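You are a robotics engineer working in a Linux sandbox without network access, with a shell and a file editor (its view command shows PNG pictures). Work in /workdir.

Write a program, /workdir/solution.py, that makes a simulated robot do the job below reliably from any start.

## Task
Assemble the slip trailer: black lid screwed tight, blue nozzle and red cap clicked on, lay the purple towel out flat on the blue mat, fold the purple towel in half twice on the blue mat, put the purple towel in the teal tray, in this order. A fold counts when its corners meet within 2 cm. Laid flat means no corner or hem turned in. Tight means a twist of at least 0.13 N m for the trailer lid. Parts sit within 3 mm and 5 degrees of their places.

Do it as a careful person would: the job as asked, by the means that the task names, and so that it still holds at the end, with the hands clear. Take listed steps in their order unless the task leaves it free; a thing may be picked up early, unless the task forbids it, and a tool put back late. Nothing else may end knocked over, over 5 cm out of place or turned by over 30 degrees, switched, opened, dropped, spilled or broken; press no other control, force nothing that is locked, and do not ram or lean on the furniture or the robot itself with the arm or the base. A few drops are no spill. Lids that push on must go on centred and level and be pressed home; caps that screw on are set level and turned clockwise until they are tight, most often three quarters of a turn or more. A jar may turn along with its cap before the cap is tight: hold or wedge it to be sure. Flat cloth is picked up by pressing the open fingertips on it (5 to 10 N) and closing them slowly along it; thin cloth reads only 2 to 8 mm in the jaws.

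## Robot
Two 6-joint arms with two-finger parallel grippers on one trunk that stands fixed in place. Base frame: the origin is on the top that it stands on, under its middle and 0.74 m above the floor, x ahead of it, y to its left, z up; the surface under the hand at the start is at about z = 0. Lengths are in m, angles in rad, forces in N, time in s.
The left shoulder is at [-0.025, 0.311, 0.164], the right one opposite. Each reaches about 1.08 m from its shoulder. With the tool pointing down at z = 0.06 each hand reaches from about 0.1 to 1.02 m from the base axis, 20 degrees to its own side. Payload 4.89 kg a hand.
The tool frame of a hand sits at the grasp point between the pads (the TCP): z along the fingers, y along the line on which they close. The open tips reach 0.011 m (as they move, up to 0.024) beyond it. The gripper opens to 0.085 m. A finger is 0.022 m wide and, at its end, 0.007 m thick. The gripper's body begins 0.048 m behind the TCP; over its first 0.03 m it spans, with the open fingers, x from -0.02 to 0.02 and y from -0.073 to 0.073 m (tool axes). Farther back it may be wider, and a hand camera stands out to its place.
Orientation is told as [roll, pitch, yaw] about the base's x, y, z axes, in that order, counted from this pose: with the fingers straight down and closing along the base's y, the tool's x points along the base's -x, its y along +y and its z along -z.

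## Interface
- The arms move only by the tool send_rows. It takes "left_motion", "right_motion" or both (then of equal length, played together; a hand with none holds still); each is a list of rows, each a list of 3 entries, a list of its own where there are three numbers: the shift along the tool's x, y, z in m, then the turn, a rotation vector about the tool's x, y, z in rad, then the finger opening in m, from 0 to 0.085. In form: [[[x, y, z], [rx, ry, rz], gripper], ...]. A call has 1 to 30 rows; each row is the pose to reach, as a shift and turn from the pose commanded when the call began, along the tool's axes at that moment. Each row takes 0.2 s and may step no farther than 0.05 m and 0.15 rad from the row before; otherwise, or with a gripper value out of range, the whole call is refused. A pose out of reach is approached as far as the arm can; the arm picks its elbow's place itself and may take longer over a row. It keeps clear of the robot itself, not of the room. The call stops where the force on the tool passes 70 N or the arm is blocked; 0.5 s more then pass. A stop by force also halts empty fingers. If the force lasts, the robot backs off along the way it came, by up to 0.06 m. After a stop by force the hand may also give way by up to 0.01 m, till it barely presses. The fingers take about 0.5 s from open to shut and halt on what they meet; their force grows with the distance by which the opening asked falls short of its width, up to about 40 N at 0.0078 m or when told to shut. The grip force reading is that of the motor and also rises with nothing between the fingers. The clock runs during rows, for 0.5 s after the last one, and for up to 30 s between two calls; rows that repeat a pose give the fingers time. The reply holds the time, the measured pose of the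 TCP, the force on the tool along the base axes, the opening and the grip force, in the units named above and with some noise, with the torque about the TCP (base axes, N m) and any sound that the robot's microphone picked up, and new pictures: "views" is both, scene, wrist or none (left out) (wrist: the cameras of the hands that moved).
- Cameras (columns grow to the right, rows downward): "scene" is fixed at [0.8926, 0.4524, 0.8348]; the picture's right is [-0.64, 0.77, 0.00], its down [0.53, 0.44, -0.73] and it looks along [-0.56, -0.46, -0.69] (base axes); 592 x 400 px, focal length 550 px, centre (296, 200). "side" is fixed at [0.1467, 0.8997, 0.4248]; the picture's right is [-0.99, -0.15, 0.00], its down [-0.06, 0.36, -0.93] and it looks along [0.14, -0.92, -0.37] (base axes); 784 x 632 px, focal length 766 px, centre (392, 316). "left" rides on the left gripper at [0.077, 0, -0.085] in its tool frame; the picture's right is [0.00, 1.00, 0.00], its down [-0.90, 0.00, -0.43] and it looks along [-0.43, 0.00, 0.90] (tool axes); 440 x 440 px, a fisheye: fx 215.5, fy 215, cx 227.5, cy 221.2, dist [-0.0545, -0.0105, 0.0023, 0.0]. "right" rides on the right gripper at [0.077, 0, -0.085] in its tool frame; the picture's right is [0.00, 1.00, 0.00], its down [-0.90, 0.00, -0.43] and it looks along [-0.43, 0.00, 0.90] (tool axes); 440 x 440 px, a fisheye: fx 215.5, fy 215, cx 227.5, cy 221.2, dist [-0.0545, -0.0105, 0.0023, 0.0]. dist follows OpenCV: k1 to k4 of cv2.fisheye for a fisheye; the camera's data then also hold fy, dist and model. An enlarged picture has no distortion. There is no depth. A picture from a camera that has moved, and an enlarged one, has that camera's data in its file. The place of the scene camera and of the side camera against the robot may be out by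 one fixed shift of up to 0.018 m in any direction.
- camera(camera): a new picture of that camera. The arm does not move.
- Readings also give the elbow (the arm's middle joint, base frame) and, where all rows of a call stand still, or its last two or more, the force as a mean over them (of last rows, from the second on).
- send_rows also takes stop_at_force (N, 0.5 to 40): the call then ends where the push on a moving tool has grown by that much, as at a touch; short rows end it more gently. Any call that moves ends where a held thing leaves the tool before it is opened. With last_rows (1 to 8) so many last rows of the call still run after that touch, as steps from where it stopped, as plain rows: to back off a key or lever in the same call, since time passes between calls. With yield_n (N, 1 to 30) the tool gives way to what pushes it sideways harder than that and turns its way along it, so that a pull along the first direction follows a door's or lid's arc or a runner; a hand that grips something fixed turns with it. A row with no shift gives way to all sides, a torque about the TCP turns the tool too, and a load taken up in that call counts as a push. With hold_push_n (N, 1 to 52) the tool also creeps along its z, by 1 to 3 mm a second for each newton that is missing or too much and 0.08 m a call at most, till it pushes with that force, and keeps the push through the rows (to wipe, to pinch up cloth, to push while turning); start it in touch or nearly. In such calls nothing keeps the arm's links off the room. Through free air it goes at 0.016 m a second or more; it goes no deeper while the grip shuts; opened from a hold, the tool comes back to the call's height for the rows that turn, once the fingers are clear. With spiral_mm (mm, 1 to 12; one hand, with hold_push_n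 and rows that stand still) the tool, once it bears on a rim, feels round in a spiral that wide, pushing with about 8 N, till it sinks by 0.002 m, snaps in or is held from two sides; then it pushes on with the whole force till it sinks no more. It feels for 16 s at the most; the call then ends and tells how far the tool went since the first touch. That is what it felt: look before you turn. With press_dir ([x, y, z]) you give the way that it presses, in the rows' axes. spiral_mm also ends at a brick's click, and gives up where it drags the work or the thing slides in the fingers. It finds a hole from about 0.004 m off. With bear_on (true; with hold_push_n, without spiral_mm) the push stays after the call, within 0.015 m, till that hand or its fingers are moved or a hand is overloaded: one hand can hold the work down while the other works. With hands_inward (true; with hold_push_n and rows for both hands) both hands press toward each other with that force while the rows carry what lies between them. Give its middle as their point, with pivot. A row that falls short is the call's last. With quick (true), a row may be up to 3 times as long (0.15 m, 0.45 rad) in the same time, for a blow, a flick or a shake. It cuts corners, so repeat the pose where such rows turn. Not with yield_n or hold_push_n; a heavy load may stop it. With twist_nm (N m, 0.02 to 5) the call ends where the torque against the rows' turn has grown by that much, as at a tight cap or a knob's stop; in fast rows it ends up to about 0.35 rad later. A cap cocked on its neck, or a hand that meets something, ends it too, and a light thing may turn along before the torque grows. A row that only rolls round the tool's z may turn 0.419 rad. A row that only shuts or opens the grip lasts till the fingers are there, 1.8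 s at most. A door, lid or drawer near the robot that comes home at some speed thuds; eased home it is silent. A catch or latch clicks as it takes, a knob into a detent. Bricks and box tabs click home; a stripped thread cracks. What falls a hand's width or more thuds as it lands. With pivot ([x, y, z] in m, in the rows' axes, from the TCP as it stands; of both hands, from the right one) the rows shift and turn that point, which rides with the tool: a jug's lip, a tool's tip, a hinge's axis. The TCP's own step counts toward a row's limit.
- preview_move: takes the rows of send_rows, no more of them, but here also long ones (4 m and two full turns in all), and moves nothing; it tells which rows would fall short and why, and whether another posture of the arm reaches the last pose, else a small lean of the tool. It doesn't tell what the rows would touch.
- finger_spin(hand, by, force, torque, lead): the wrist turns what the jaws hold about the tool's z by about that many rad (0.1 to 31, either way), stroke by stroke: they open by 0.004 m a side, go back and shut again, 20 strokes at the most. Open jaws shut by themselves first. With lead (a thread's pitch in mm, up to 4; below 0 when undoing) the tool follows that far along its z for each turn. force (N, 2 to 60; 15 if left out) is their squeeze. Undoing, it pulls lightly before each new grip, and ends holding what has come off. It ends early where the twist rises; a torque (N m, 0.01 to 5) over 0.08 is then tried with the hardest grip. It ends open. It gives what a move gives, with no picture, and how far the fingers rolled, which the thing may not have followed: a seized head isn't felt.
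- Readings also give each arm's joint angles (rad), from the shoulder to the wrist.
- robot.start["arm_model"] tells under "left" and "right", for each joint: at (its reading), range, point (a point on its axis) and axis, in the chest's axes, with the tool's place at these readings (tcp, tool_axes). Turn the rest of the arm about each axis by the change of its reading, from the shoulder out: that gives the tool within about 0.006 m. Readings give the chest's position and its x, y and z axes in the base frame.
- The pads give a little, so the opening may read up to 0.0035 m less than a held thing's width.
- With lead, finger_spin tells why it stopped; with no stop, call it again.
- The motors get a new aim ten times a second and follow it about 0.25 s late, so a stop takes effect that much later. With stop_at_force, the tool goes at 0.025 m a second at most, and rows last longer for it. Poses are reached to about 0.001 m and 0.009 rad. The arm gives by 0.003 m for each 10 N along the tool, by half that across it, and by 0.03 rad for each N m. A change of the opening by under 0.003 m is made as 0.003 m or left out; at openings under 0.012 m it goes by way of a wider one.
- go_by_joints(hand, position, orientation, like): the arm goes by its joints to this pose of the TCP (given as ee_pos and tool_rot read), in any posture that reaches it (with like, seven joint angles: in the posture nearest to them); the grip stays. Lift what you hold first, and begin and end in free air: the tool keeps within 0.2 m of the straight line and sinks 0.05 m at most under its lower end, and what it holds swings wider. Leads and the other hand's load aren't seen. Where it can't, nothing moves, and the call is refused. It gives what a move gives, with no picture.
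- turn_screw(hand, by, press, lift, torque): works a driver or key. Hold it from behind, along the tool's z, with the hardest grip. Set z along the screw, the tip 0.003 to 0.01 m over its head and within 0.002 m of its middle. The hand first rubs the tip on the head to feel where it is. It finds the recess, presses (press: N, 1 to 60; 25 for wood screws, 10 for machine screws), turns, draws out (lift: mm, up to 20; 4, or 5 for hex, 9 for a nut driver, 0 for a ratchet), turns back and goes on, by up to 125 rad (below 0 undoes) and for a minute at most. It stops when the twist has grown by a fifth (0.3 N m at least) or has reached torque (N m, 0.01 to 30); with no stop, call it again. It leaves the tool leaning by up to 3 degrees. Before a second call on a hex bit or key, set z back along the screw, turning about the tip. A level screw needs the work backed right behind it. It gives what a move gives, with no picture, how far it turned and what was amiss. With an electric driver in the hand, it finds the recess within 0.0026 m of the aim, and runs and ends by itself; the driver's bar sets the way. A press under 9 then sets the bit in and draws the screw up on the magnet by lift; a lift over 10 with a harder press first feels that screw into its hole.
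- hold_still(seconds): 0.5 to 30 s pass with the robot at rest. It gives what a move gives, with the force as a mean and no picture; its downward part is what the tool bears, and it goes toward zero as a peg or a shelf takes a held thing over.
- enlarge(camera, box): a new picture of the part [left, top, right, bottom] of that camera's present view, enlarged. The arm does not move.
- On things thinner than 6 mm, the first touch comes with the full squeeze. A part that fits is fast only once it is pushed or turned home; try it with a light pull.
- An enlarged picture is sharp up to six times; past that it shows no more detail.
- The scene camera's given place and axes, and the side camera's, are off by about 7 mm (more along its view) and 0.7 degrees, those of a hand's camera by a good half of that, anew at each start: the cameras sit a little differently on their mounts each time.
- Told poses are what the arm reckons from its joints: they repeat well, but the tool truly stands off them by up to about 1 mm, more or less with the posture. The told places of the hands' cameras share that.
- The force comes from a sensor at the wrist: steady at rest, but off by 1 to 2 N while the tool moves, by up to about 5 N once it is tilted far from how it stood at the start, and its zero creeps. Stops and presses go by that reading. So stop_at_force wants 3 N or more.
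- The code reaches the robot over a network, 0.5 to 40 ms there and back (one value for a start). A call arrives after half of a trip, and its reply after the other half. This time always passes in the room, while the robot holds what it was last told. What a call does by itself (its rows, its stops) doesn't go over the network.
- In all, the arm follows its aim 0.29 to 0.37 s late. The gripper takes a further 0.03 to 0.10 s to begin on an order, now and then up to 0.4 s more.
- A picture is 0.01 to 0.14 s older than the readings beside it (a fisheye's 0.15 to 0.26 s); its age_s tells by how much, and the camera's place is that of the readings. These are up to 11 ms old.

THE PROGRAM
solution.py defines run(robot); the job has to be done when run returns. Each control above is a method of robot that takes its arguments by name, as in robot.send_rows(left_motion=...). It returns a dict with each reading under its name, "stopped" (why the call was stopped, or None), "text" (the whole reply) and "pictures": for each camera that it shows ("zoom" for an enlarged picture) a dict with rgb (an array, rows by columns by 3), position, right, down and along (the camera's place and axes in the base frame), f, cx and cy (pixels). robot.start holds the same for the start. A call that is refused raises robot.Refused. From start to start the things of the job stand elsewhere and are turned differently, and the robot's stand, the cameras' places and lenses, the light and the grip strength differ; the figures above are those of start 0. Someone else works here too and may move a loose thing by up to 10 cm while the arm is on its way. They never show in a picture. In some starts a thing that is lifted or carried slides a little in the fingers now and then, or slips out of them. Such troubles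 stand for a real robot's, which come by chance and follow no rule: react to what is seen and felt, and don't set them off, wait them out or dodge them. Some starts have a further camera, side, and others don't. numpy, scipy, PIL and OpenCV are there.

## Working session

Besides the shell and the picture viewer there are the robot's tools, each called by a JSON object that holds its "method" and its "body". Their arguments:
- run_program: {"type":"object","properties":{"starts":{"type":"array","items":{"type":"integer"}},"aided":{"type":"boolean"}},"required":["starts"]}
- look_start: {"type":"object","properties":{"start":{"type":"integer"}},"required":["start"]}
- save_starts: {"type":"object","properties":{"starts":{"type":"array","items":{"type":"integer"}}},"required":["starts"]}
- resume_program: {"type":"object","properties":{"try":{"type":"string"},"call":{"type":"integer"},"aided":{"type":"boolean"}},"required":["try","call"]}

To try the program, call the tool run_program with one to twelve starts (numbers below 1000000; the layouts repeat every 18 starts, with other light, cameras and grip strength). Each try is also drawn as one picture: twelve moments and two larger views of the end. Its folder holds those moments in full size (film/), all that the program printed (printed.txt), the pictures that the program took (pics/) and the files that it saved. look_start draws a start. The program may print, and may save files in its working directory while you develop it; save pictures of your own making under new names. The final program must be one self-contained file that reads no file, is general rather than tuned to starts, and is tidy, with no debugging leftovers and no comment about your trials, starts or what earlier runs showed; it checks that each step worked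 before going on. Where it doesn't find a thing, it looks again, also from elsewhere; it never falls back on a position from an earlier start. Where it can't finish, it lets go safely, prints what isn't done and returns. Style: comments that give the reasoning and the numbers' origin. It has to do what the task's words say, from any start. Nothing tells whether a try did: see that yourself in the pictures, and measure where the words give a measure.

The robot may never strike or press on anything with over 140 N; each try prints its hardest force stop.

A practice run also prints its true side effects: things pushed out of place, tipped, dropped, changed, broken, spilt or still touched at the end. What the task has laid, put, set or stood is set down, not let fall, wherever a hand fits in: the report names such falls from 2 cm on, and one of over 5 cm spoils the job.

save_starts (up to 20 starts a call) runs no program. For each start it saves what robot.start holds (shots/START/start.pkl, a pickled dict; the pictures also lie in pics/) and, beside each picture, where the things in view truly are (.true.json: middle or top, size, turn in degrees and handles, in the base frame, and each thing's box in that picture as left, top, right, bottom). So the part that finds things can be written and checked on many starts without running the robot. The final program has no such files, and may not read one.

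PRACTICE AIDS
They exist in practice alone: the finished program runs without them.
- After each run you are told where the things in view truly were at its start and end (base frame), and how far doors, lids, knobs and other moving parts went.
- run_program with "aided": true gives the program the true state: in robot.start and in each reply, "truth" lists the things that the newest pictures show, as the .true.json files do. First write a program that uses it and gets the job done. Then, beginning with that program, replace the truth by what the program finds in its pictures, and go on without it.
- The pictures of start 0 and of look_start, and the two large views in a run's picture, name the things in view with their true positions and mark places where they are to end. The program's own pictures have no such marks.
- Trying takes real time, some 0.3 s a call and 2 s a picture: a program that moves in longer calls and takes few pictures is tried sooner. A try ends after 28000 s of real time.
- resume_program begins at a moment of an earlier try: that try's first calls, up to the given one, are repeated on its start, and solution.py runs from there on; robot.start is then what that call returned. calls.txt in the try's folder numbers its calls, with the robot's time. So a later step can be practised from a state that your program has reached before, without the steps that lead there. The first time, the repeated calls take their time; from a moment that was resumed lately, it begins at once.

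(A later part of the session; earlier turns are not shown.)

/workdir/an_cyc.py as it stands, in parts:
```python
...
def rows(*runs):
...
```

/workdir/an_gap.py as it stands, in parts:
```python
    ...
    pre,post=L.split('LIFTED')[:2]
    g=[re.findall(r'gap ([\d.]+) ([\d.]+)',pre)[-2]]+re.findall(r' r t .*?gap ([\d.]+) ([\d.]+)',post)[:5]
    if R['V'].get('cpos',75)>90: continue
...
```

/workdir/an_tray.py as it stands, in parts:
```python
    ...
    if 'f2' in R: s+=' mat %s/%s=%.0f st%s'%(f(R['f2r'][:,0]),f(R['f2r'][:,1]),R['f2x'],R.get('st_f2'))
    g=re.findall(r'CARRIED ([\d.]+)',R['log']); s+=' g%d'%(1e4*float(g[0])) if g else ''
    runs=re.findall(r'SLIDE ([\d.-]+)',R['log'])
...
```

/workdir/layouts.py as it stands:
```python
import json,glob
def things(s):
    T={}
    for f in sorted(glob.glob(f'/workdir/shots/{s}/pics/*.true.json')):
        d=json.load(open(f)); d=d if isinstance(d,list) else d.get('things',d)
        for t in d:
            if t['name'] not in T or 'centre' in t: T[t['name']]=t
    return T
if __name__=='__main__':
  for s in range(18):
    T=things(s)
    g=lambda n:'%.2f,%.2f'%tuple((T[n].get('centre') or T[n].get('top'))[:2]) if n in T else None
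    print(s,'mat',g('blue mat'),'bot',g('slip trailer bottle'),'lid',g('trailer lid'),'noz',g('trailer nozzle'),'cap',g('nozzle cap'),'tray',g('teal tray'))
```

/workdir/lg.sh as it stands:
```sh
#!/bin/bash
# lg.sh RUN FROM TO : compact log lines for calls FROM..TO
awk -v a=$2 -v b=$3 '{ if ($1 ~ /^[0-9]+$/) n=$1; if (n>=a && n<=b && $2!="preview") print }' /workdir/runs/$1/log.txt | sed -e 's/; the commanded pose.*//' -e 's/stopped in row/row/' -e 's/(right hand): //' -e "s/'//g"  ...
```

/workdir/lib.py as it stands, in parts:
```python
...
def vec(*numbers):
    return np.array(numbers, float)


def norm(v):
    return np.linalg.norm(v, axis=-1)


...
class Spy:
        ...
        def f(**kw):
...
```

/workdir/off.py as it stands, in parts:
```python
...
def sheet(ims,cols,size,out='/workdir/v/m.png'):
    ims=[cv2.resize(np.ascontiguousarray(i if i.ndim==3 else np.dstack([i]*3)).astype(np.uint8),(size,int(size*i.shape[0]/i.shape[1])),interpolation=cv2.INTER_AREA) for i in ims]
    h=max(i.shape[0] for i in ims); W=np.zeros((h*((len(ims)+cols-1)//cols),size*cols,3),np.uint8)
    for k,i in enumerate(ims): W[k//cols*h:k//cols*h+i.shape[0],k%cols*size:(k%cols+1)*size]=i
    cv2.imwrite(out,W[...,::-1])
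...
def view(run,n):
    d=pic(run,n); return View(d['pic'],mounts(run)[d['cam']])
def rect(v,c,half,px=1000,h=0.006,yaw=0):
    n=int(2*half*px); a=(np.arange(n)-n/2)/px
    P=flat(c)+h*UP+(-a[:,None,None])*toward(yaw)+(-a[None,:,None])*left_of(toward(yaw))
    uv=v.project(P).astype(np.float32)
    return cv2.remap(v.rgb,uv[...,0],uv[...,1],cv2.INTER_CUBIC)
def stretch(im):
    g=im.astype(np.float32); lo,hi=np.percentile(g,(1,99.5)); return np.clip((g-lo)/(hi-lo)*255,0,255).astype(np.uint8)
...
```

```bash
cd /workdir && cat off.py; for s in 243 247 250 255 245; do echo "== $s"; grep -nE "^[0-9]+ (camera|enlarge)|^(TRIED|TROUBLE|WEAK|RETIP|TIP|CYCLE)" runs/091_start$s/log.txt | tail -22 | cut -d: -f2- | sed 's/array//g' | cut -c1-60 | tr '\n' ';' | sed "s/{'camera'://g; s/  */ /g"; echo; done
```

```text
# offline helpers
import sys,glob,pickle
sys.path.insert(0,'/workdir')
from lib import *
def load(run,tag=None,cam=None,kind=None):
    out=[]
    for f in sorted(glob.glob('/workdir/runs/%s/d/*.pkl'%run)):
        d=pickle.load(open(f,'rb')); d['file']=f
        k='wide' if d['pic'].get('model')=='fisheye' else 'zoom'
        if (tag is None or d['tag']==tag or (isinstance(tag,tuple) and d['tag'] in tag)) and cam in (None,d['cam']) and kind in (None,k): out.append(d)
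    return out
def sheet(ims,cols,size,out='/workdir/v/m.png'):
    ims=[cv2.resize(np.ascontiguousarray(i if i.ndim==3 else np.dstack([i]*3)).astype(np.uint8),(size,int(size*i.shape[0]/i.shape[1])),interpolation=cv2.INTER_AREA) for i in ims]
    h=max(i.shape[0] for i in ims); W=np.zeros((h*((len(ims)+cols-1)//cols),size*cols,3),np.uint8)
    for k,i in enumerate(ims): W[k//cols*h:k//cols*h+i.shape[0],k%cols*size:(k%cols+1)*size]=i
    cv2.imwrite(out,W[...,::-1])
RUNS=['040_start%d'%s for s in (0,4,6,15,19,21,29,32)]
from layouts import things
def world(s):
    class R: start=pickle.load(open('/workdir/shots/%d/start.pkl'%s,'rb'))
    tr=things(s); g=lambda n: vec(*(tr[n].get('centre') or tr[n]['top']))
    T=Table(Arms(R),None); m=g('blue mat') if 'blue mat' in tr else g('purple towel')+vec(.12,-.047,0)
    T.mat=Rectangle(m[0],m[1],0,.48,.55); T.tray=Rectangle(*g('teal tray')[:2],math.radians(tr['teal tray']['yaw']),.29,.23)
    return T,g
import re as _re
def mounts(run):
    l=[l for l in open('/workdir/runs/%s/log.txt'%run) if l.startswith('SURVEY')][0]
    return {h:np.array([float(x) for x in _re.search(r"'%s': array\(\[([^\]]*)\]"%h,l).group(1).split(',')]) for h in HANDS}
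def pic(run,n): return pickle.load(open('/workdir/runs/%s/d/%03d.pkl'%(run,n),'rb'))
def view(run,n):
    d=pic(run,n); return View(d['pic'],mounts(run)[d['cam']])
def rect(v,c,half,px=1000,h=0.006,yaw=0):
    n=int(2*half*px); a=(np.arange(n)-n/2)/px
    P=flat(c)+h*UP+(-a[:,None,None])*toward(yaw)+(-a[None,:,None])*left_of(toward(yaw))
    uv=v.project(P).astype(np.float32)
    return cv2.remap(v.rgb,uv[...,0],uv[...,1],cv2.INTER_CUBIC)
def stretch(im):
    g=im.astype(np.float32); lo,hi=np.percentile(g,(1,99.5)); return np.clip((g-lo)/(hi-lo)*255,0,255).astype(np.uint8)
def scat(plots,cols=4,size=330):
    """plots: {title:[(x,y,col)]}"""
    ims=[]; C=dict(g=(0,160,0),y=(230,160,0),r=(220,0,0),b=(0,0,220))
    for t,P in plots.items():
        im=np.full((size,size,3),255,np.uint8); A=np.array([p[:2] for p in P],float); lo,hi=A.min(0),A.max(0); hi=hi+1e-9
        m=lambda x,y:(int(40+(x-lo[0])/(hi[0]-lo[0])*(size-50)),int(size-25-(y-lo[1])/(hi[1]-lo[1])*(size-50)))
        for ax in (0,1):
            st=10**np.floor(np.log10((hi-lo)[ax]/2.5)); st*=[1,2,5][int(np.searchsorted([7,14],(hi-lo)[ax]/st))]
            for v in np.arange(np.ceil(lo[ax]/st)*st,hi[ax],st):
                a,b=(m(v,lo[1]),m(v,hi[1])) if ax==0 else (m(lo[0],v),m(hi[0],v)); cv2.line(im,a,b,(220,220,220))
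                cv2.putText(im,'%g'%round(v,4),(a[0]-10,size-8) if ax==0 else (2,a[1]+4),0,0.38,(0,0,0))
        for x,y,c in P: cv2.circle(im,m(x,y),2,C[c],-1)
        cv2.putText(im,t,(45,14),0,0.5,(0,0,0)); ims.append(im)
    sheet(ims,cols,size)
== 243
RETIP [0.4142 0.0684 0. ] [ 0.1596 -0.9872 -0. ];TROUBLE the left hand gets no hold of the towel ;CYCLE 2 {};330 camera 'left'} flat;TIP (([0.4087, 0.4131, 0. ]), ([ 0.0384, 0.9993, -0. ;WEAK left 0.0068 14.6;TRIED left 0.02 0.04 0.0044;343 camera 'right'} flat;TIP (([0.444 , 0.0873, 0. ]), ([-0.0881, -0.9961, -0. ;TRIED left 0.02 0.04 0.0068;363 camera 'right'} flat;TIP (([0.463 , 0.0091, 0. ]), ([ 0.3195, -0.9476, -0. ;WEAK left 0.0031 8.4;383 camera 'left'} flat;RETIP [0.4614 0.0084 0. ] [ 0.3099 -0.9508 -0. ];WEAK left 0.0023 5.2;396 camera 'left'} flat;RETIP [0.4624 0.0067 0. ] [ 0.3124 -0.95 -0. ];WEAK left 0.0021 4.0;410 camera 'left'} flat;RETIP [0.4631 0.0056 0. ] [ 0.2983 -0.9545 -0. ];TROUBLE the left hand gets no hold of the towel ;
== 247
190 camera 'right'} flat;206 camera 'left'} flat;TIP (([0.4728, 0.166 , 0. ]), ([ 0.6597, 0.7516, -0. ;WEAK left 0.0048 5.8;219 camera 'left'} flat;RETIP [0.4654 0.1756 0. ] [ 0.6768 0.7362 -0. ];231 camera 'left'} flat;RETIP [0.4692 0.1727 0. ] [ 0.5658 0.8245 -0. ];243 camera 'left'} flat;RETIP [0.4697 0.1724 0. ] [ 0.5641 0.8257 -0. ];TROUBLE the left hand gets no hold of the towel ;CYCLE 2 {};250 camera 'left'} flat;TIP (([0.4836, 0.1724, 0. ]), ([ 0.7022, 0.712 , -0. ;WEAK left 0.0036 3.9;264 camera 'left'} flat;RETIP [0.4924 0.1603 0. ] [ 0.7221 0.6917 -0. ];276 camera 'left'} flat;RETIP [0.4983 0.1542 0. ] [ 0.7518 0.6594 -0. ];288 camera 'left'} flat;RETIP [0.5068 0.1472 0. ] [ 0.773 0.6344 -0. ];TROUBLE the left hand gets no hold of the towel ;
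== 250
TRIED left 0.02 0.028 0.0036;TROUBLE a move ended early (stopped in row 8 (left hand): th;CYCLE 2 {};209 camera 'left'} flat;TIP (([0.5029, 0.0844, 0. ]), ([ 0.9757, 0.2191, -0. ;WEAK left 0.0081 12.0;TRIED left 0.02 0.04 0.0072;222 camera 'right'} flat;TIP (([0.3908, 0.0784, 0. ]), ([-0.0255, -0.9997, -0. ;TRIED left 0.02 0.04 0.0081;242 camera 'right'} flat;WEAK right 0.0036 3.5;255 camera 'right'} flat;RETIP [ 0.411 -0.0404 0. ] [-0.1385 -0.9904 -0. ];WEAK right 0.0024 4.8;268 camera 'right'} flat;RETIP [ 0.4115 -0.0401 0. ] [-0.0909 -0.9959 -0. ];WEAK right 0.0045 5.2;TRIED right 0.05 0.04 0.0027;281 camera 'right'} flat;RETIP [ 0.4111 -0.0432 0. ] [-0.0972 -0.9953 -0. ];TROUBLE the right hand gets no hold of the towel ;
== 255
TRIED right 0.022 0.04 0.0099;290 camera 'right'} flat;WEAK right 0.0072 9.8;306 camera 'left'} flat;308 enlarge 'left', 'box': [95, 50, 149, 104]} fl;310 enlarge 'left', 'box': [305, 65, 359, 120]} f;312 enlarge 'left', 'box': [292, 167, 346, 221]} ;314 enlarge 'left', 'box': [98, 163, 152, 216]} f;TROUBLE the towel does not lie flat ;CYCLE 2 {};321 camera 'left'} flat;TIP (([0.6157, 0.3167, 0. ]), ([ 0.7757, 0.6311, -0. ;WEAK left 0.0051 6.1;334 camera 'left'} flat;RETIP [0.612 0.3149 0. ] [ 0.8196 0.5729 -0. ];WEAK left 0.0051 5.3;347 camera 'left'} flat;RETIP [0.6085 0.324 0. ] [ 0.7876 0.6162 -0. ];WEAK left 0.004 5.1;361 camera 'left'} flat;RETIP [0.6025 0.3324 0. ] [ 0.7738 0.6334 -0. ];TROUBLE the left hand gets no hold of the towel ;
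== 245
WEAK left 0.0016 4.1;250 camera 'left'} flat;RETIP [0.54 0.187 0. ] [ 0.9932 0.1168 -0. ];WEAK left 0.0035 8.6;TRIED left 0.028 0.04 0.0038;TROUBLE a move ended early (stopped in row 9 (left hand): th;CYCLE 2 {};264 camera 'left'} flat;TIP (([0.3848, 0.3628, 0. ]), ([-0.0503, 0.9987, -0. ;TRIED left 0.02 0.04 0.0048;276 camera 'right'} flat;TRIED right 0.022 0.04 0.0038;291 camera 'right'} flat;TIP (([0.5281, 0.2006, 0. ]), ([ 0.977 , 0.2131, -0. ;308 camera 'left'} flat;RETIP [0.5323 0.1989 0. ] [ 0.9732 0.23 -0. ];WEAK left 0.0035 6.5;TRIED left 0.028 0.04 0.0026;321 camera 'left'} flat;RETIP [0.5353 0.1994 0. ] [ 0.9788 0.2049 -0. ];TRIED left 0.04 0.04 0.0035;TROUBLE the left hand has no hold of the towel ;
```

```bash
cd /workdir && cat > /tmp/p1.py <<'E'
from off import *
L=[(243,383,(.46,.04)),(243,410,(.46,.04)),(247,206,(.43,.11)),(247,288,(.45,.11)),(250,255,(.41,0)),(250,281,(.41,0)),(255,321,(.56,.27)),(255,361,(.56,.29)),(245,250,(.5,.19)),(245,308,(.5,.19)),(245,206,(.42,.2)),(246,206,(.42,.2))]
ims=[]
for s,n,c in L:
    run='091_start%d'%s
    ns=[int(f[-7:-4]) for f in glob.glob('runs/%s/d/*.pkl'%run)]; n=min(ns,key=lambda k:abs(k-n))
    v=view(run,n); im=stretch(rect(v,vec(*c,0),0.12,1300)); cv2.putText(im,'%d %d'%(s,n),(5,20),0,.6,(255,255,0),2); ims.append(im)
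sheet(ims,4,312)
E
./py /tmp/p1.py; grep -A14 -m1 "^363 camera" runs/091_start243/log.txt | cut -c1-230 | tail -3;  ./lg.sh 091_start243 370 395 230
```

```text
373 l t 810.5 [0.4562, 0.0274, 0.062] [0.004, 0.005, -1.244] F [0.6, -0.1, -0.3] T [0.02, 0.08, 0.0] gap 0.04 0.1 
374 l t 813.4 [0.457, 0.0269, 0.0262] [0.004, 0.005, -1.244] F [1.1, 0.0, 1.5] T [0.01, 0.11, 0.0] gap 0.04 0.1 {'stop_at_force': 3.0}
    >> ["stopped in row 12 (left hand): the force on the tool changed by as much as was asked; the commanded pose now lies on the row's line, as far along as the tool got"]
370 l t 803.9 [.4797,.2215,.2004] [-.001,.002,.094] F [.6,.4,-1.0] T [-.05,.08,.0] gap .04 .1 
371 l t 807.6 [.4563,.0278,.1997] [.004,.005,-1.244] F [.6,.1,-.6] T [-.02,.09,-.01] gap .04 .1 
372 l t 808.6 [.4567,.0275,.1428] [.002,.005,-1.244] F [.8,-.1,-.4] T [.02,.1,.01] gap .04 .2 
373 l t 81.5 [.4562,.0274,.062] [.004,.005,-1.244] F [.6,-.1,-.3] T [.02,.08,.0] gap .04 .1 
374 l t 813.4 [.457,.0269,.0262] [.004,.005,-1.244] F [1.1,.0,1.5] T [.01,.11,.0] gap .04 .1 {stop_at_force: 3.0}
    >> ["row 12 (left hand): the force on the tool changed by as much as was asked
375 l t 82.6 [.457,.0271,.0269] [.005,-.002,-1.244] F [1.1,-.4,9.5] T [.1,.09,.01] gap .0031 8.4 {hold_push_n: 10}
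WEAK left .0031 8.4
376 l t 823.1 [.4567,.0272,.0288] [.005,.0,-1.244] F [.4,-.2,.3] T [.06,.07,-.01] gap .0 24.9 
PINCH [(.0,24.9)]
377 l t 824.4 [.4568,.0275,.0277] [.005,.0,-1.244] F [.8,-.7,-.8] T [.1,.1,.0] gap .04 .0 
378 l t 826.0 [.4574,.028,.1723] [.005,.0,-1.244] F [.5,-.2,-1.0] T [.03,.05,-.01] gap .04 .1 
379 l t 827.1 [.4572,.0274,.1724] [.005,.0,-1.244] F [.7,.0,-.9] T [-.01,.09,.0] gap .0 25.5 
380 l t 827.9 [.4574,.0278,.2003] [.005,-.002,-1.244] F [.2,.0,-1.3] T [.01,.02,-.01] gap .0 25.1 
381 l t 829.0 [.4779,-.0361,.214] [.005,.003,-1.244] F [.5,-.3,-1.0] T [.04,.08,-.01] gap .0853 .0 
383 camera {camera: left} flat
RETIP [.4614 .0084 .    ] [ .3099 -.9508 -.    ]
384 l t 831.7 [.4529,.0351,.2004] [.007,.002,-1.244] F [.8,-.4,-.5] T [.07,.1,.01] gap .0403 .0 
385 l t 832.8 [.4525,.0352,.1428] [-.007,.0,-1.253] F [1.1,-.2,-.2] T [.03,.14,.01] gap .0403 .1 
386 l t 834.6 [.4531,.0351,.0622] [-.007,.0,-1.253] F [.6,-.1,-.5] T [.02,.08,.0] gap .0403 .1 
387 l t 837.5 [.4533,.0349,.0265] [-.005,.0,-1.253] F [.2,-.1,1.7] T [.05,.08,.01] gap .0403 .3 {stop_at_force: 3.0}
    >> ["row 12 (left hand): the force on the tool changed by as much as was asked
388 l t 844.9 [.4542,.0341,.0273] [-.002,-.005,-1.26] F [.5,.9,9.4] T [.0,.02,.0] gap .0023 5.2 {hold_push_n: 10}
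WEAK left .0023 5.2
389 l t 847.5 [.4542,.0344,.0286] [-.004,-.003,-1.26] F [.3,.0,1.3] T [.0,.03,-.01] gap .0 25.2 
PINCH [(.0,25.2)]
390 l t 848.7 [.4542,.0344,.0285] [-.004,-.003,-1.26] F [.2,.0,-.6] T [.01,.03,-.01] gap .04 .1 
391 l t 85.4 [.4531,.0348,.1728] [-.004,-.003,-1.26] F [.6,-.5,-1.5] T [.07,.09,.0] gap .04 .1 
392 l t 851.4 [.4532,.0347,.1727] [-.004,-.003,-1.26] F [.6,-.1,-1.1] T [.01,.09,-.01] gap .0 24.7 
393 l t 852.2 [.4533,.0343,.2006] [-.004,-.003,-1.26] F [.3,.1,-.9] T [-.02,.05,.0] gap .0 24.8 
394 l t 853.3 [.4762,-.036,.2147] [-.003,.0,-1.26] F [.2,.1,-1.0] T [-.03,.02,.0] gap .0853 .1 
```

View /workdir/v/m.png

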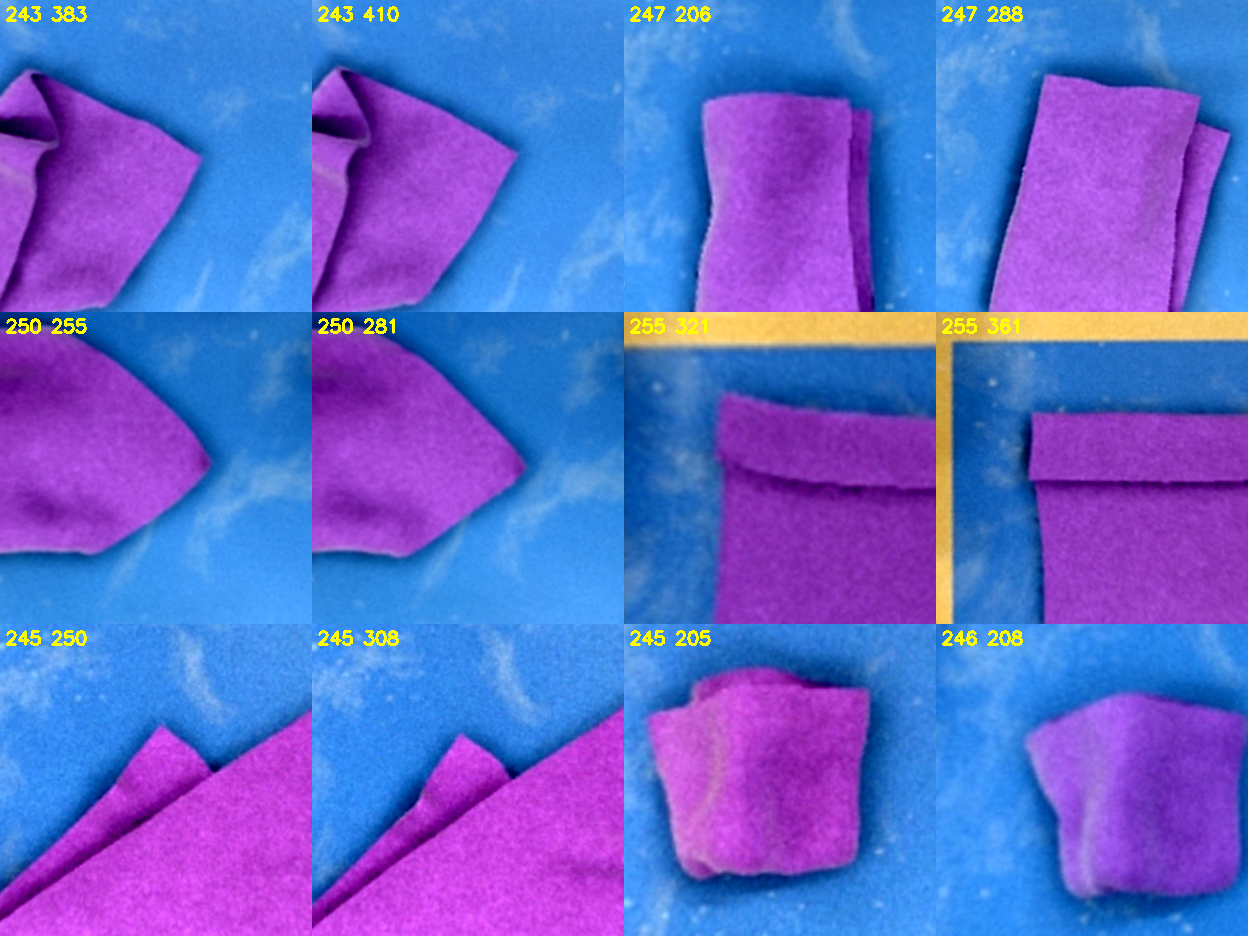

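```bash
cd /workdir && cat > /tmp/st.py <<'E'
from an_cyc import *
from collections import Counter
Rs=rows(*['%03d'%k for k in range(76,92)])
c0=Counter(); n0=0
for R in Rs:
    if R['cycle']==0:
        e=re.sub(r'@\d+','',R.get('err','ok'))[:70]; e=re.sub(r'row \d+','row',e); c0[e]+=1
for k,v in c0.most_common(): print(v,k)
print()
c=Counter()
for R in Rs:
    if R['cycle']>0 and R['run']>'084':
        e=re.sub(r'@\d+','',R.get('err','ok'))[:70]; e=re.sub(r'row \d+','row',e); c[e]+=1
for k,v in c.most_common(): print(v,k)
for R in Rs:
    if R['cycle']==0 and 'err' in R and 'forced' not in R['err'] and 'again' not in R['err']: print(R['run'],R['err'][:90])
E
./py /tmp/st.py
```

```text
62 ok
20 tray forced tray
12 f2 forced
11 end again
6 f1 forced hung
3 f2 forced f2
3 f1 forced f1
3 tray a move ended early (stopped in row (right hand): the held thing
3 tray a layer of the towel has slipped out of the fingers
2 tray the towel has not kept its folds in the tray
1 tray a move ended early (stopped in row (right hand): the held thin
1 f2 the corners of the second fold do not meet
1 flat the towel shows no third corner
1 flat the towel does not lie flat

27 ok
9 flat the towel does not lie flat
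6 flat a move ended early (stopped in row (left hand): the held thing 
5 flat the left hand gets no hold of the towel
4 f2 the corners of the second fold do not meet
4 flat the right hand has no hold of the towel
2 flat a move ended early (stopped in row (right hand): the held thin
2 flat a move ended early (stopped in row (right hand): the held thing
2 tray the towel does not lie within the tray
2 flat a move ended early (stopped in row (left hand): the held thing
2 flat the left hand has no hold of the towel
1 flat no corner of the towel was found
1 flat a move ended early (stopped in row (left hand): the force on t
1 flat the right hand gets no hold of the towel
077_start112 tray@153 a move ended early (stopped in row 20 (right hand): the held thing left the tool;
085_start175 tray@175 a move ended early (stopped in row 3 (right hand): the held thing left the tool; 
087_start202 tray@170 a move ended early (stopped in row 5 (right hand): the held thing left the tool; 
087_start210 f2@138 the corners of the second fold do not meet
087_start211 tray@170 a move ended early (stopped in row 5 (right hand): the held thing left the tool; 
088_start219 flat@63 the towel shows no third corner
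088_start220 flat@87 the towel does not lie flat
088_start223 tray@184 the towel has not kept its folds in the tray
088_start228 tray@157 a layer of the towel has slipped out of the fingers
088_start229 tray@157 a layer of the towel has slipped out of the fingers
091_start250 tray@167 the towel has not kept its folds in the tray
091_start253 tray@159 a layer of the towel has slipped out of the fingers
```

```bash
cd /workdir && cat > /tmp/st.py <<'E'
from an_cyc import *
Rs=rows(*['%03d'%k for k in range(83,92)])
out=[]
for R in Rs:
    L=R['log']
    if 'LIFTED' not in L: continue
    pre=L[:L.index('LIFTED')].split('\n')
    hp=[l for l in pre if 'hold_push_n' in l][-1]
    m=re.search(r'gap ([\d.]+) ([\d.]+)',hp); z=re.search(r't [\d.]+ \[([^\]]*)\]',hp).group(1).split(',')[2]
    li=re.search(r'LIFTED ([\d.]+) ?([\d.]*)',L); ca=re.search(r'CARRIED ([\d.]+)',L)
    fmax=max(float(x) for x in re.findall(r'gap 0\.0 ([\d.]+)',L)+['0'])
    t=R.get('trays',[R.get('tray')])[0]; s=''
    if t:
        G=1e3*np.array(t['C'])[:,:2]; s='%.0f'%np.linalg.norm(G[:,None]-G[None],axis=-1).max()
    out.append((float(li[1]),'%s.%d pinch %s %s z%s lift %s %s carried %s fmax %.0f f2 %s/%s tray %s %s'%(R['run'],R['cycle'],m[1],m[2],z,li[1],li[2],ca and ca[1],fmax,f(R['f2r'][:,0]),f(R['f2r'][:,1]),s,R.get('err','')[:44].replace('forced','').replace('end@','') if 'forced' not in R.get('err','') else '')))
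out.sort()
print(len(out))
for k,(g,s) in enumerate(out):
    if k<24 or 'tray@' in s: print(s)
print(np.percentile([g for g,s in out],[10,25,50,75,90]))
E
./py /tmp/st.py
```

```text
103
088_start223.2 pinch 0.008 39.5 z 0.0347 lift 0.0072 36.5 carried 0.0112 fmax 33 f2 5,24,7/4,0,1 tray 23 
088_start223.1 pinch 0.0083 33.1 z 0.0362 lift 0.008 31.2 carried 0.0115 fmax 33 f2 8,16,-1/-3,-4,1 tray 23 tray@380 the towel does not lie within the t
088_start228.0 pinch 0.0137 33.1 z 0.0312 lift 0.0084 25.0 carried 0.0077 fmax 28 f2 12,19,2/-5,-6,-1 tray  tray@157 a layer of the towel has slipped ou
088_start229.0 pinch 0.0088 33.8 z 0.0347 lift 0.0084 32.3 carried 0.008 fmax 35 f2 11,16,1/-2,-5,1 tray  tray@157 a layer of the towel has slipped ou
088_start229.1 pinch 0.0115 44.7 z 0.0309 lift 0.0112 44.8 carried 0.0109 fmax 36 f2 13,7,3/8,7,-2 tray 14 
090_start239.0 pinch 0.0147 37.8 z 0.0304 lift 0.0115 37.9 carried 0.0112 fmax 33 f2 10,16,0/-3,-10,-1 tray 22 
090_start241.1 pinch 0.0137 22.7 z 0.0309 lift 0.0116 17.6 carried 0.0116 fmax 19 f2 5,10,-6/-4,3,2 tray 19 
091_start250.0 pinch 0.0129 22.3 z 0.0338 lift 0.0117 19.9 carried 0.0111 fmax 18 f2 11,14,-4/-2,0,0 tray 33 tray@167 the towel has not kept its folds in
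087_start205.0 pinch 0.013 44.7 z 0.0337 lift 0.0119 41.3 carried None fmax 36 f2 10,16,0/6,5,-6 tray 20 
083_start155.1 pinch 0.0127 35.7 z 0.0332 lift 0.012 34.4 carried None fmax 29 f2 9,15,-1/-1,-2,-6 tray 17 
084_start161.1 pinch 0.0125 43.0 z 0.0348 lift 0.012 41.3 carried None fmax 35 f2 8,15,1/-5,-7,-10 tray 20 
084_start163.2 pinch 0.0128 35.2 z 0.0342 lift 0.012 34.4 carried None fmax 28 f2 8,12,-4/0,-2,-4 tray 18 
086_start196.0 pinch 0.012 41.2 z 0.0361 lift 0.012 39.4 carried None fmax 35 f2 9,15,-2/-5,-3,1 tray 20 
088_start217.0 pinch 0.0128 38.0 z 0.0338 lift 0.012 34.6 carried 0.0116 fmax 35 f2 12,17,-1/1,-2,0 tray 19 
090_start233.2 pinch 0.0128 39.2 z 0.0345 lift 0.012 37.4 carried 0.0115 fmax 32 f2 6,14,-1/3,-7,-2 tray 18 
090_start236.1 pinch 0.0127 34.1 z 0.0346 lift 0.012 31.7 carried 0.0116 fmax 31 f2 9,15,-1/-1,0,3 tray 19 
091_start247.0 pinch 0.0128 37.9 z 0.0336 lift 0.012 34.2 carried 0.0116 fmax 31 f2 10,15,-3/-2,-7,-2 tray 19 
091_start251.0 pinch 0.0125 36.1 z 0.0341 lift 0.012 36.5 carried 0.0115 fmax 30 f2 8,14,-2/1,-6,-5 tray 21 
086_start192.0 pinch 0.0127 36.9 z 0.0348 lift 0.0121 35.9 carried None fmax 30 f2 10,14,-3/0,-2,-1 tray 17 
086_start194.0 pinch 0.0128 35.6 z 0.0355 lift 0.0121 34.7 carried None fmax 29 f2 9,14,0/-1,-7,-2 tray 19 
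086_start199.0 pinch 0.0124 39.4 z 0.0352 lift 0.0121 38.7 carried None fmax 33 f2 12,15,-3/0,-3,3 tray 19 
088_start221.0 pinch 0.0124 37.5 z 0.0353 lift 0.0121 35.7 carried 0.0115 fmax 31 f2 10,15,-2/-1,-2,1 tray 17 
084_start172.2 pinch 0.0128 41.2 z 0.036 lift 0.0122 39.4 carried None fmax 34 f2 10,17,2/-3,-4,4 tray 18 
086_start193.0 pinch 0.0133 37.0 z 0.0352 lift 0.0122 34.5 carried None fmax 32 f2 9,15,-1/-6,-5,2 tray 19 
088_start223.0 pinch 0.0128 38.1 z 0.0356 lift 0.0125 37.0 carried 0.0115 fmax 33 f2 9,19,3/-7,-7,-2 tray 24 tray@184 the towel has not kept its folds in
085_start175.0 pinch 0.0148 24.0 z 0.0313 lift 0.0136 21.8 carried None fmax 20 f2 11,9,-5/4,5,0 tray 22 tray@175 a move ended early (stopped in row 
087_start202.0 pinch 0.0143 24.1 z 0.0297 lift 0.0136 21.6 carried None fmax 21 f2 12,13,-3/6,5,2 tray 18 tray@170 a move ended early (stopped in row 
087_start211.0 pinch 0.0141 42.5 z 0.0295 lift 0.0136 41.8 carried None fmax 36 f2 17,15,2/-10,-2,1 tray 96 tray@170 a move ended early (stopped in row 
091_start253.0 pinch 0.0153 24.0 z 0.0314 lift 0.0153 23.6 carried 0.0085 fmax 20 f2 10,15,-2/-3,-5,-3 tray  tray@159 a layer of the towel has slipped ou
091_start253.1 pinch 0.0173 23.1 z 0.0311 lift 0.0173 22.9 carried 0.0177 fmax 20 f2 10,17,1/1,-8,-7 tray 140 tray@334 the towel does not lie within the t
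[0.012   0.0123  0.0128  0.0136  0.01434]
```

```bash
cd /workdir && cat > /tmp/st.py <<'E'
import glob,re,numpy as np
from collections import defaultdict
T=[]
for f in sorted(glob.glob('runs/0[7-9]*/log.txt')):
    L=open(f).read().split('\n'); last={}; cur=None; cyc=0; k=0
    for i,l in enumerate(L):
        m=re.match(r'\d+ ([lr]) t .*gap ([\d.]+) ([\d.]+)',l)
        if m: last[m[1]]=(float(m[2]),float(m[3]))
        if l.startswith('CYCLE'): cyc=int(l.split()[1]); k=0
        if l.startswith('TOOK'):
            h=l.split()[1][0]; res='?'
            for l2 in L[i+1:i+120]:
                if l2.startswith('TRAIL' if h=='l' else 'HEM') or (h=='r' and 'camera' in l2 and 'right' in l2): res='held'; break
                if l2.startswith('TROUBLE'): res='lost' if ('held thing' in l2 or 'no hold' in l2) and ('left hand' if h=='l' else 'right hand') in l2 else 'other'; break
            T.append((h,cyc>0,*last[h],res,f.split('/')[1]))
for h in 'lr':
  for redo in (False,True):
    print(h,'redo' if redo else 'first')
    for lo,hi in ((0,.0033),(.0033,.0037),(.0037,.0041),(.0041,.005),(.005,.0065),(.0065,1)):
        s=''
        for a,b in ((0,8),(8,16),(16,99)):
            X=[t for t in T if t[0]==h and t[1]==redo and lo<=t[2]<hi and a<=t[3]<b and t[4] in('held','lost')]
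            s+='  F%d-%d: %d/%d'%(a,b,sum(t[4]=='lost' for t in X),len(X))
        print('  gap',lo,hi,s)
E
./py /tmp/st.py
```

```text
l first
  gap 0 0.0033   F0-8: 0/0  F8-16: 0/0  F16-99: 0/2
  gap 0.0033 0.0037   F0-8: 0/0  F8-16: 0/0  F16-99: 0/25
  gap 0.0037 0.0041   F0-8: 0/0  F8-16: 0/1  F16-99: 0/42
  gap 0.0041 0.005   F0-8: 0/0  F8-16: 0/23  F16-99: 0/22
  gap 0.005 0.0065   F0-8: 0/1  F8-16: 0/2  F16-99: 0/0
  gap 0.0065 1   F0-8: 0/0  F8-16: 0/0  F16-99: 0/0
l redo
  gap 0 0.0033   F0-8: 2/3  F8-16: 1/2  F16-99: 0/6
  gap 0.0033 0.0037   F0-8: 0/1  F8-16: 0/0  F16-99: 3/17
  gap 0.0037 0.0041   F0-8: 1/1  F8-16: 0/3  F16-99: 0/26
  gap 0.0041 0.005   F0-8: 7/9  F8-16: 1/11  F16-99: 1/46
  gap 0.005 0.0065   F0-8: 0/5  F8-16: 0/7  F16-99: 0/13
  gap 0.0065 1   F0-8: 0/5  F8-16: 0/10  F16-99: 0/31
r first
  gap 0 0.0033   F0-8: 0/0  F8-16: 0/0  F16-99: 0/0
  gap 0.0033 0.0037   F0-8: 0/0  F8-16: 0/0  F16-99: 0/10
  gap 0.0037 0.0041   F0-8: 0/0  F8-16: 0/0  F16-99: 0/37
  gap 0.0041 0.005   F0-8: 0/2  F8-16: 0/8  F16-99: 0/54
  gap 0.005 0.0065   F0-8: 0/1  F8-16: 0/2  F16-99: 0/1
  gap 0.0065 1   F0-8: 0/2  F8-16: 0/0  F16-99: 0/1
r redo
  gap 0 0.0033   F0-8: 0/0  F8-16: 1/1  F16-99: 1/3
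  gap 0.0033 0.0037   F0-8: 0/0  F8-16: 1/1  F16-99: 0/9
  gap 0.0037 0.0041   F0-8: 0/0  F8-16: 0/2  F16-99: 0/17
  gap 0.0041 0.005   F0-8: 0/0  F8-16: 0/3  F16-99: 0/29
  gap 0.005 0.0065   F0-8: 1/3  F8-16: 0/5  F16-99: 0/7
  gap 0.0065 1   F0-8: 1/4  F8-16: 0/4  F16-99: 0/6
```

```bash
cd /workdir && cat > /tmp/st.py <<'E'
import glob,re,numpy as np
T=[]
for f in sorted(glob.glob('runs/09[01]*/log.txt')):
    L=open(f).read().split('\n')
    for i,l in enumerate(L):
        if l.startswith('WEAK'):
            w=l.split()
            if len(w)==5 and w[2]!='0.0031': continue
            m=re.search(r'gap ([\d.]+) ([\d.]+)',L[i+1]); 
            if m: T.append((float(w[-1]),float(w[-2]),float(m[1]),float(m[2])))
T.sort()
print(len(T)); print('  '.join('%.1f@%.1f>%.0f@%.1f'%(a,1e3*b,d,1e3*c) for a,b,c,d in T))
E
./py /tmp/st.py
```

```text
120
3.0@8.5>24@5.3  3.1@4.9>24@2.3  3.5@3.6>18@0.0  3.8@4.8>3@4.4  3.9@3.6>22@0.0  4.0@2.1>25@0.0  4.1@0.0>19@0.0  4.1@1.6>25@0.0  4.6@2.1>24@0.0  4.7@2.1>25@0.0  4.8@2.4>18@0.0  4.9@6.5>18@4.4  4.9@7.2>15@4.4  5.1@4.0>22@0.0  5.2@1.6>29@0.0  5.2@1.6>32@0.0  5.2@2.3>25@0.0  5.2@4.5>22@2.7  5.2@5.2>5@5.2  5.2@6.5>19@4.2  5.2@7.2>16@4.8  5.3@5.1>22@0.0  5.4@2.1>26@0.0  5.6@6.0>20@4.4  5.8@4.8>30@0.0  5.8@6.0>16@4.4  5.9@1.6>32@0.0  6.0@6.1>24@4.4  6.1@5.1>22@0.0  6.2@6.4>20@4.8  6.3@4.0>5@3.6  6.3@6.8>20@4.8  6.5@3.5>31@2.6  6.6@4.4>7@4.4  6.8@2.3>31@0.0  6.8@6.8>19@5.2  6.9@4.8>4@4.0  7.0@3.1>4@3.1  7.0@5.1>6@5.1  7.0@6.8>17@4.8  7.1@6.8>20@4.8  7.1@7.2>16@5.2  7.2@6.5>19@4.8  7.2@6.5>19@4.8  7.2@6.5>22@4.8  7.3@6.0>22@4.8  7.3@6.3>30@4.6  7.5@6.1>24@4.9  7.5@6.3>22@3.6  7.5@6.3>22@4.8  7.5@6.8>20@4.9  7.6@6.5>20@4.8  7.6@6.5>24@4.9  7.7@3.6>6@3.2  7.7@6.3>19@4.8  7.8@6.1>23@4.2  7.8@6.8>21@4.9  7.9@4.4>9@4.4  7.9@6.1>24@4.6  7.9@6.3>30@4.6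  7.9@6.4>29@4.4  8.0@5.6>35@4.0  8.1@6.4>7@6.0  8.2@6.5>21@4.8  8.2@6.5>25@4.8  8.2@6.8>19@5.3  8.3@6.0>33@4.3  8.4@3.1>25@0.0  8.4@6.1>23@4.9  8.4@6.8>24@4.8  8.6@3.5>4@3.8  8.6@4.8>8@4.8  8.6@5.7>6@5.3  8.6@6.5>23@4.9  9.1@6.5>8@6.0  9.2@5.9>30@4.6  9.3@6.8>8@6.0  9.5@6.1>24@4.9  9.7@6.3>33@4.4  9.8@4.0>40@2.7  9.8@6.0>24@4.7  9.8@6.8>23@4.8  9.8@7.1>23@6.1  9.8@7.2>21@4.5  9.9@6.3>35@4.6  10.5@4.8>10@4.8  10.7@6.5>24@4.5  10.7@8.5>24@7.1  10.8@4.3>40@3.2  10.8@4.8>10@4.8  10.8@4.8>11@4.8  11.0@5.9>30@4.6  11.0@6.3>40@4.4  11.1@6.1>36@4.5  11.6@4.0>11@4.0  11.6@4.6>39@3.2  11.6@6.8>21@4.8  12.0@8.1>16@7.2  12.1@6.4>22@5.2  12.3@6.1>37@4.0  12.3@7.1>9@6.0  12.4@6.5>11@6.0  12.4@8.8>25@6.8  12.5@7.5>23@4.8  12.7@5.9>30@2.4  12.8@4.4>13@4.0  13.0@6.0>22@4.8  13.3@7.7>33@6.0  13.4@7.2>14@6.7  13.4@8.2>18@6.8  13.6@8.0>21@5.5  13.7@7.5>23@6.5  13.9@8.2>13@7.5  14.3@4.8>32@4.1  14.4@5.6>22@4.8  14.6@6.8>31@4.4  15.3@7.2>14@7.2  15.5@4.0>4@4.9  15.6@0.0>19@0.0  15.9@8.5>13@7.1
```

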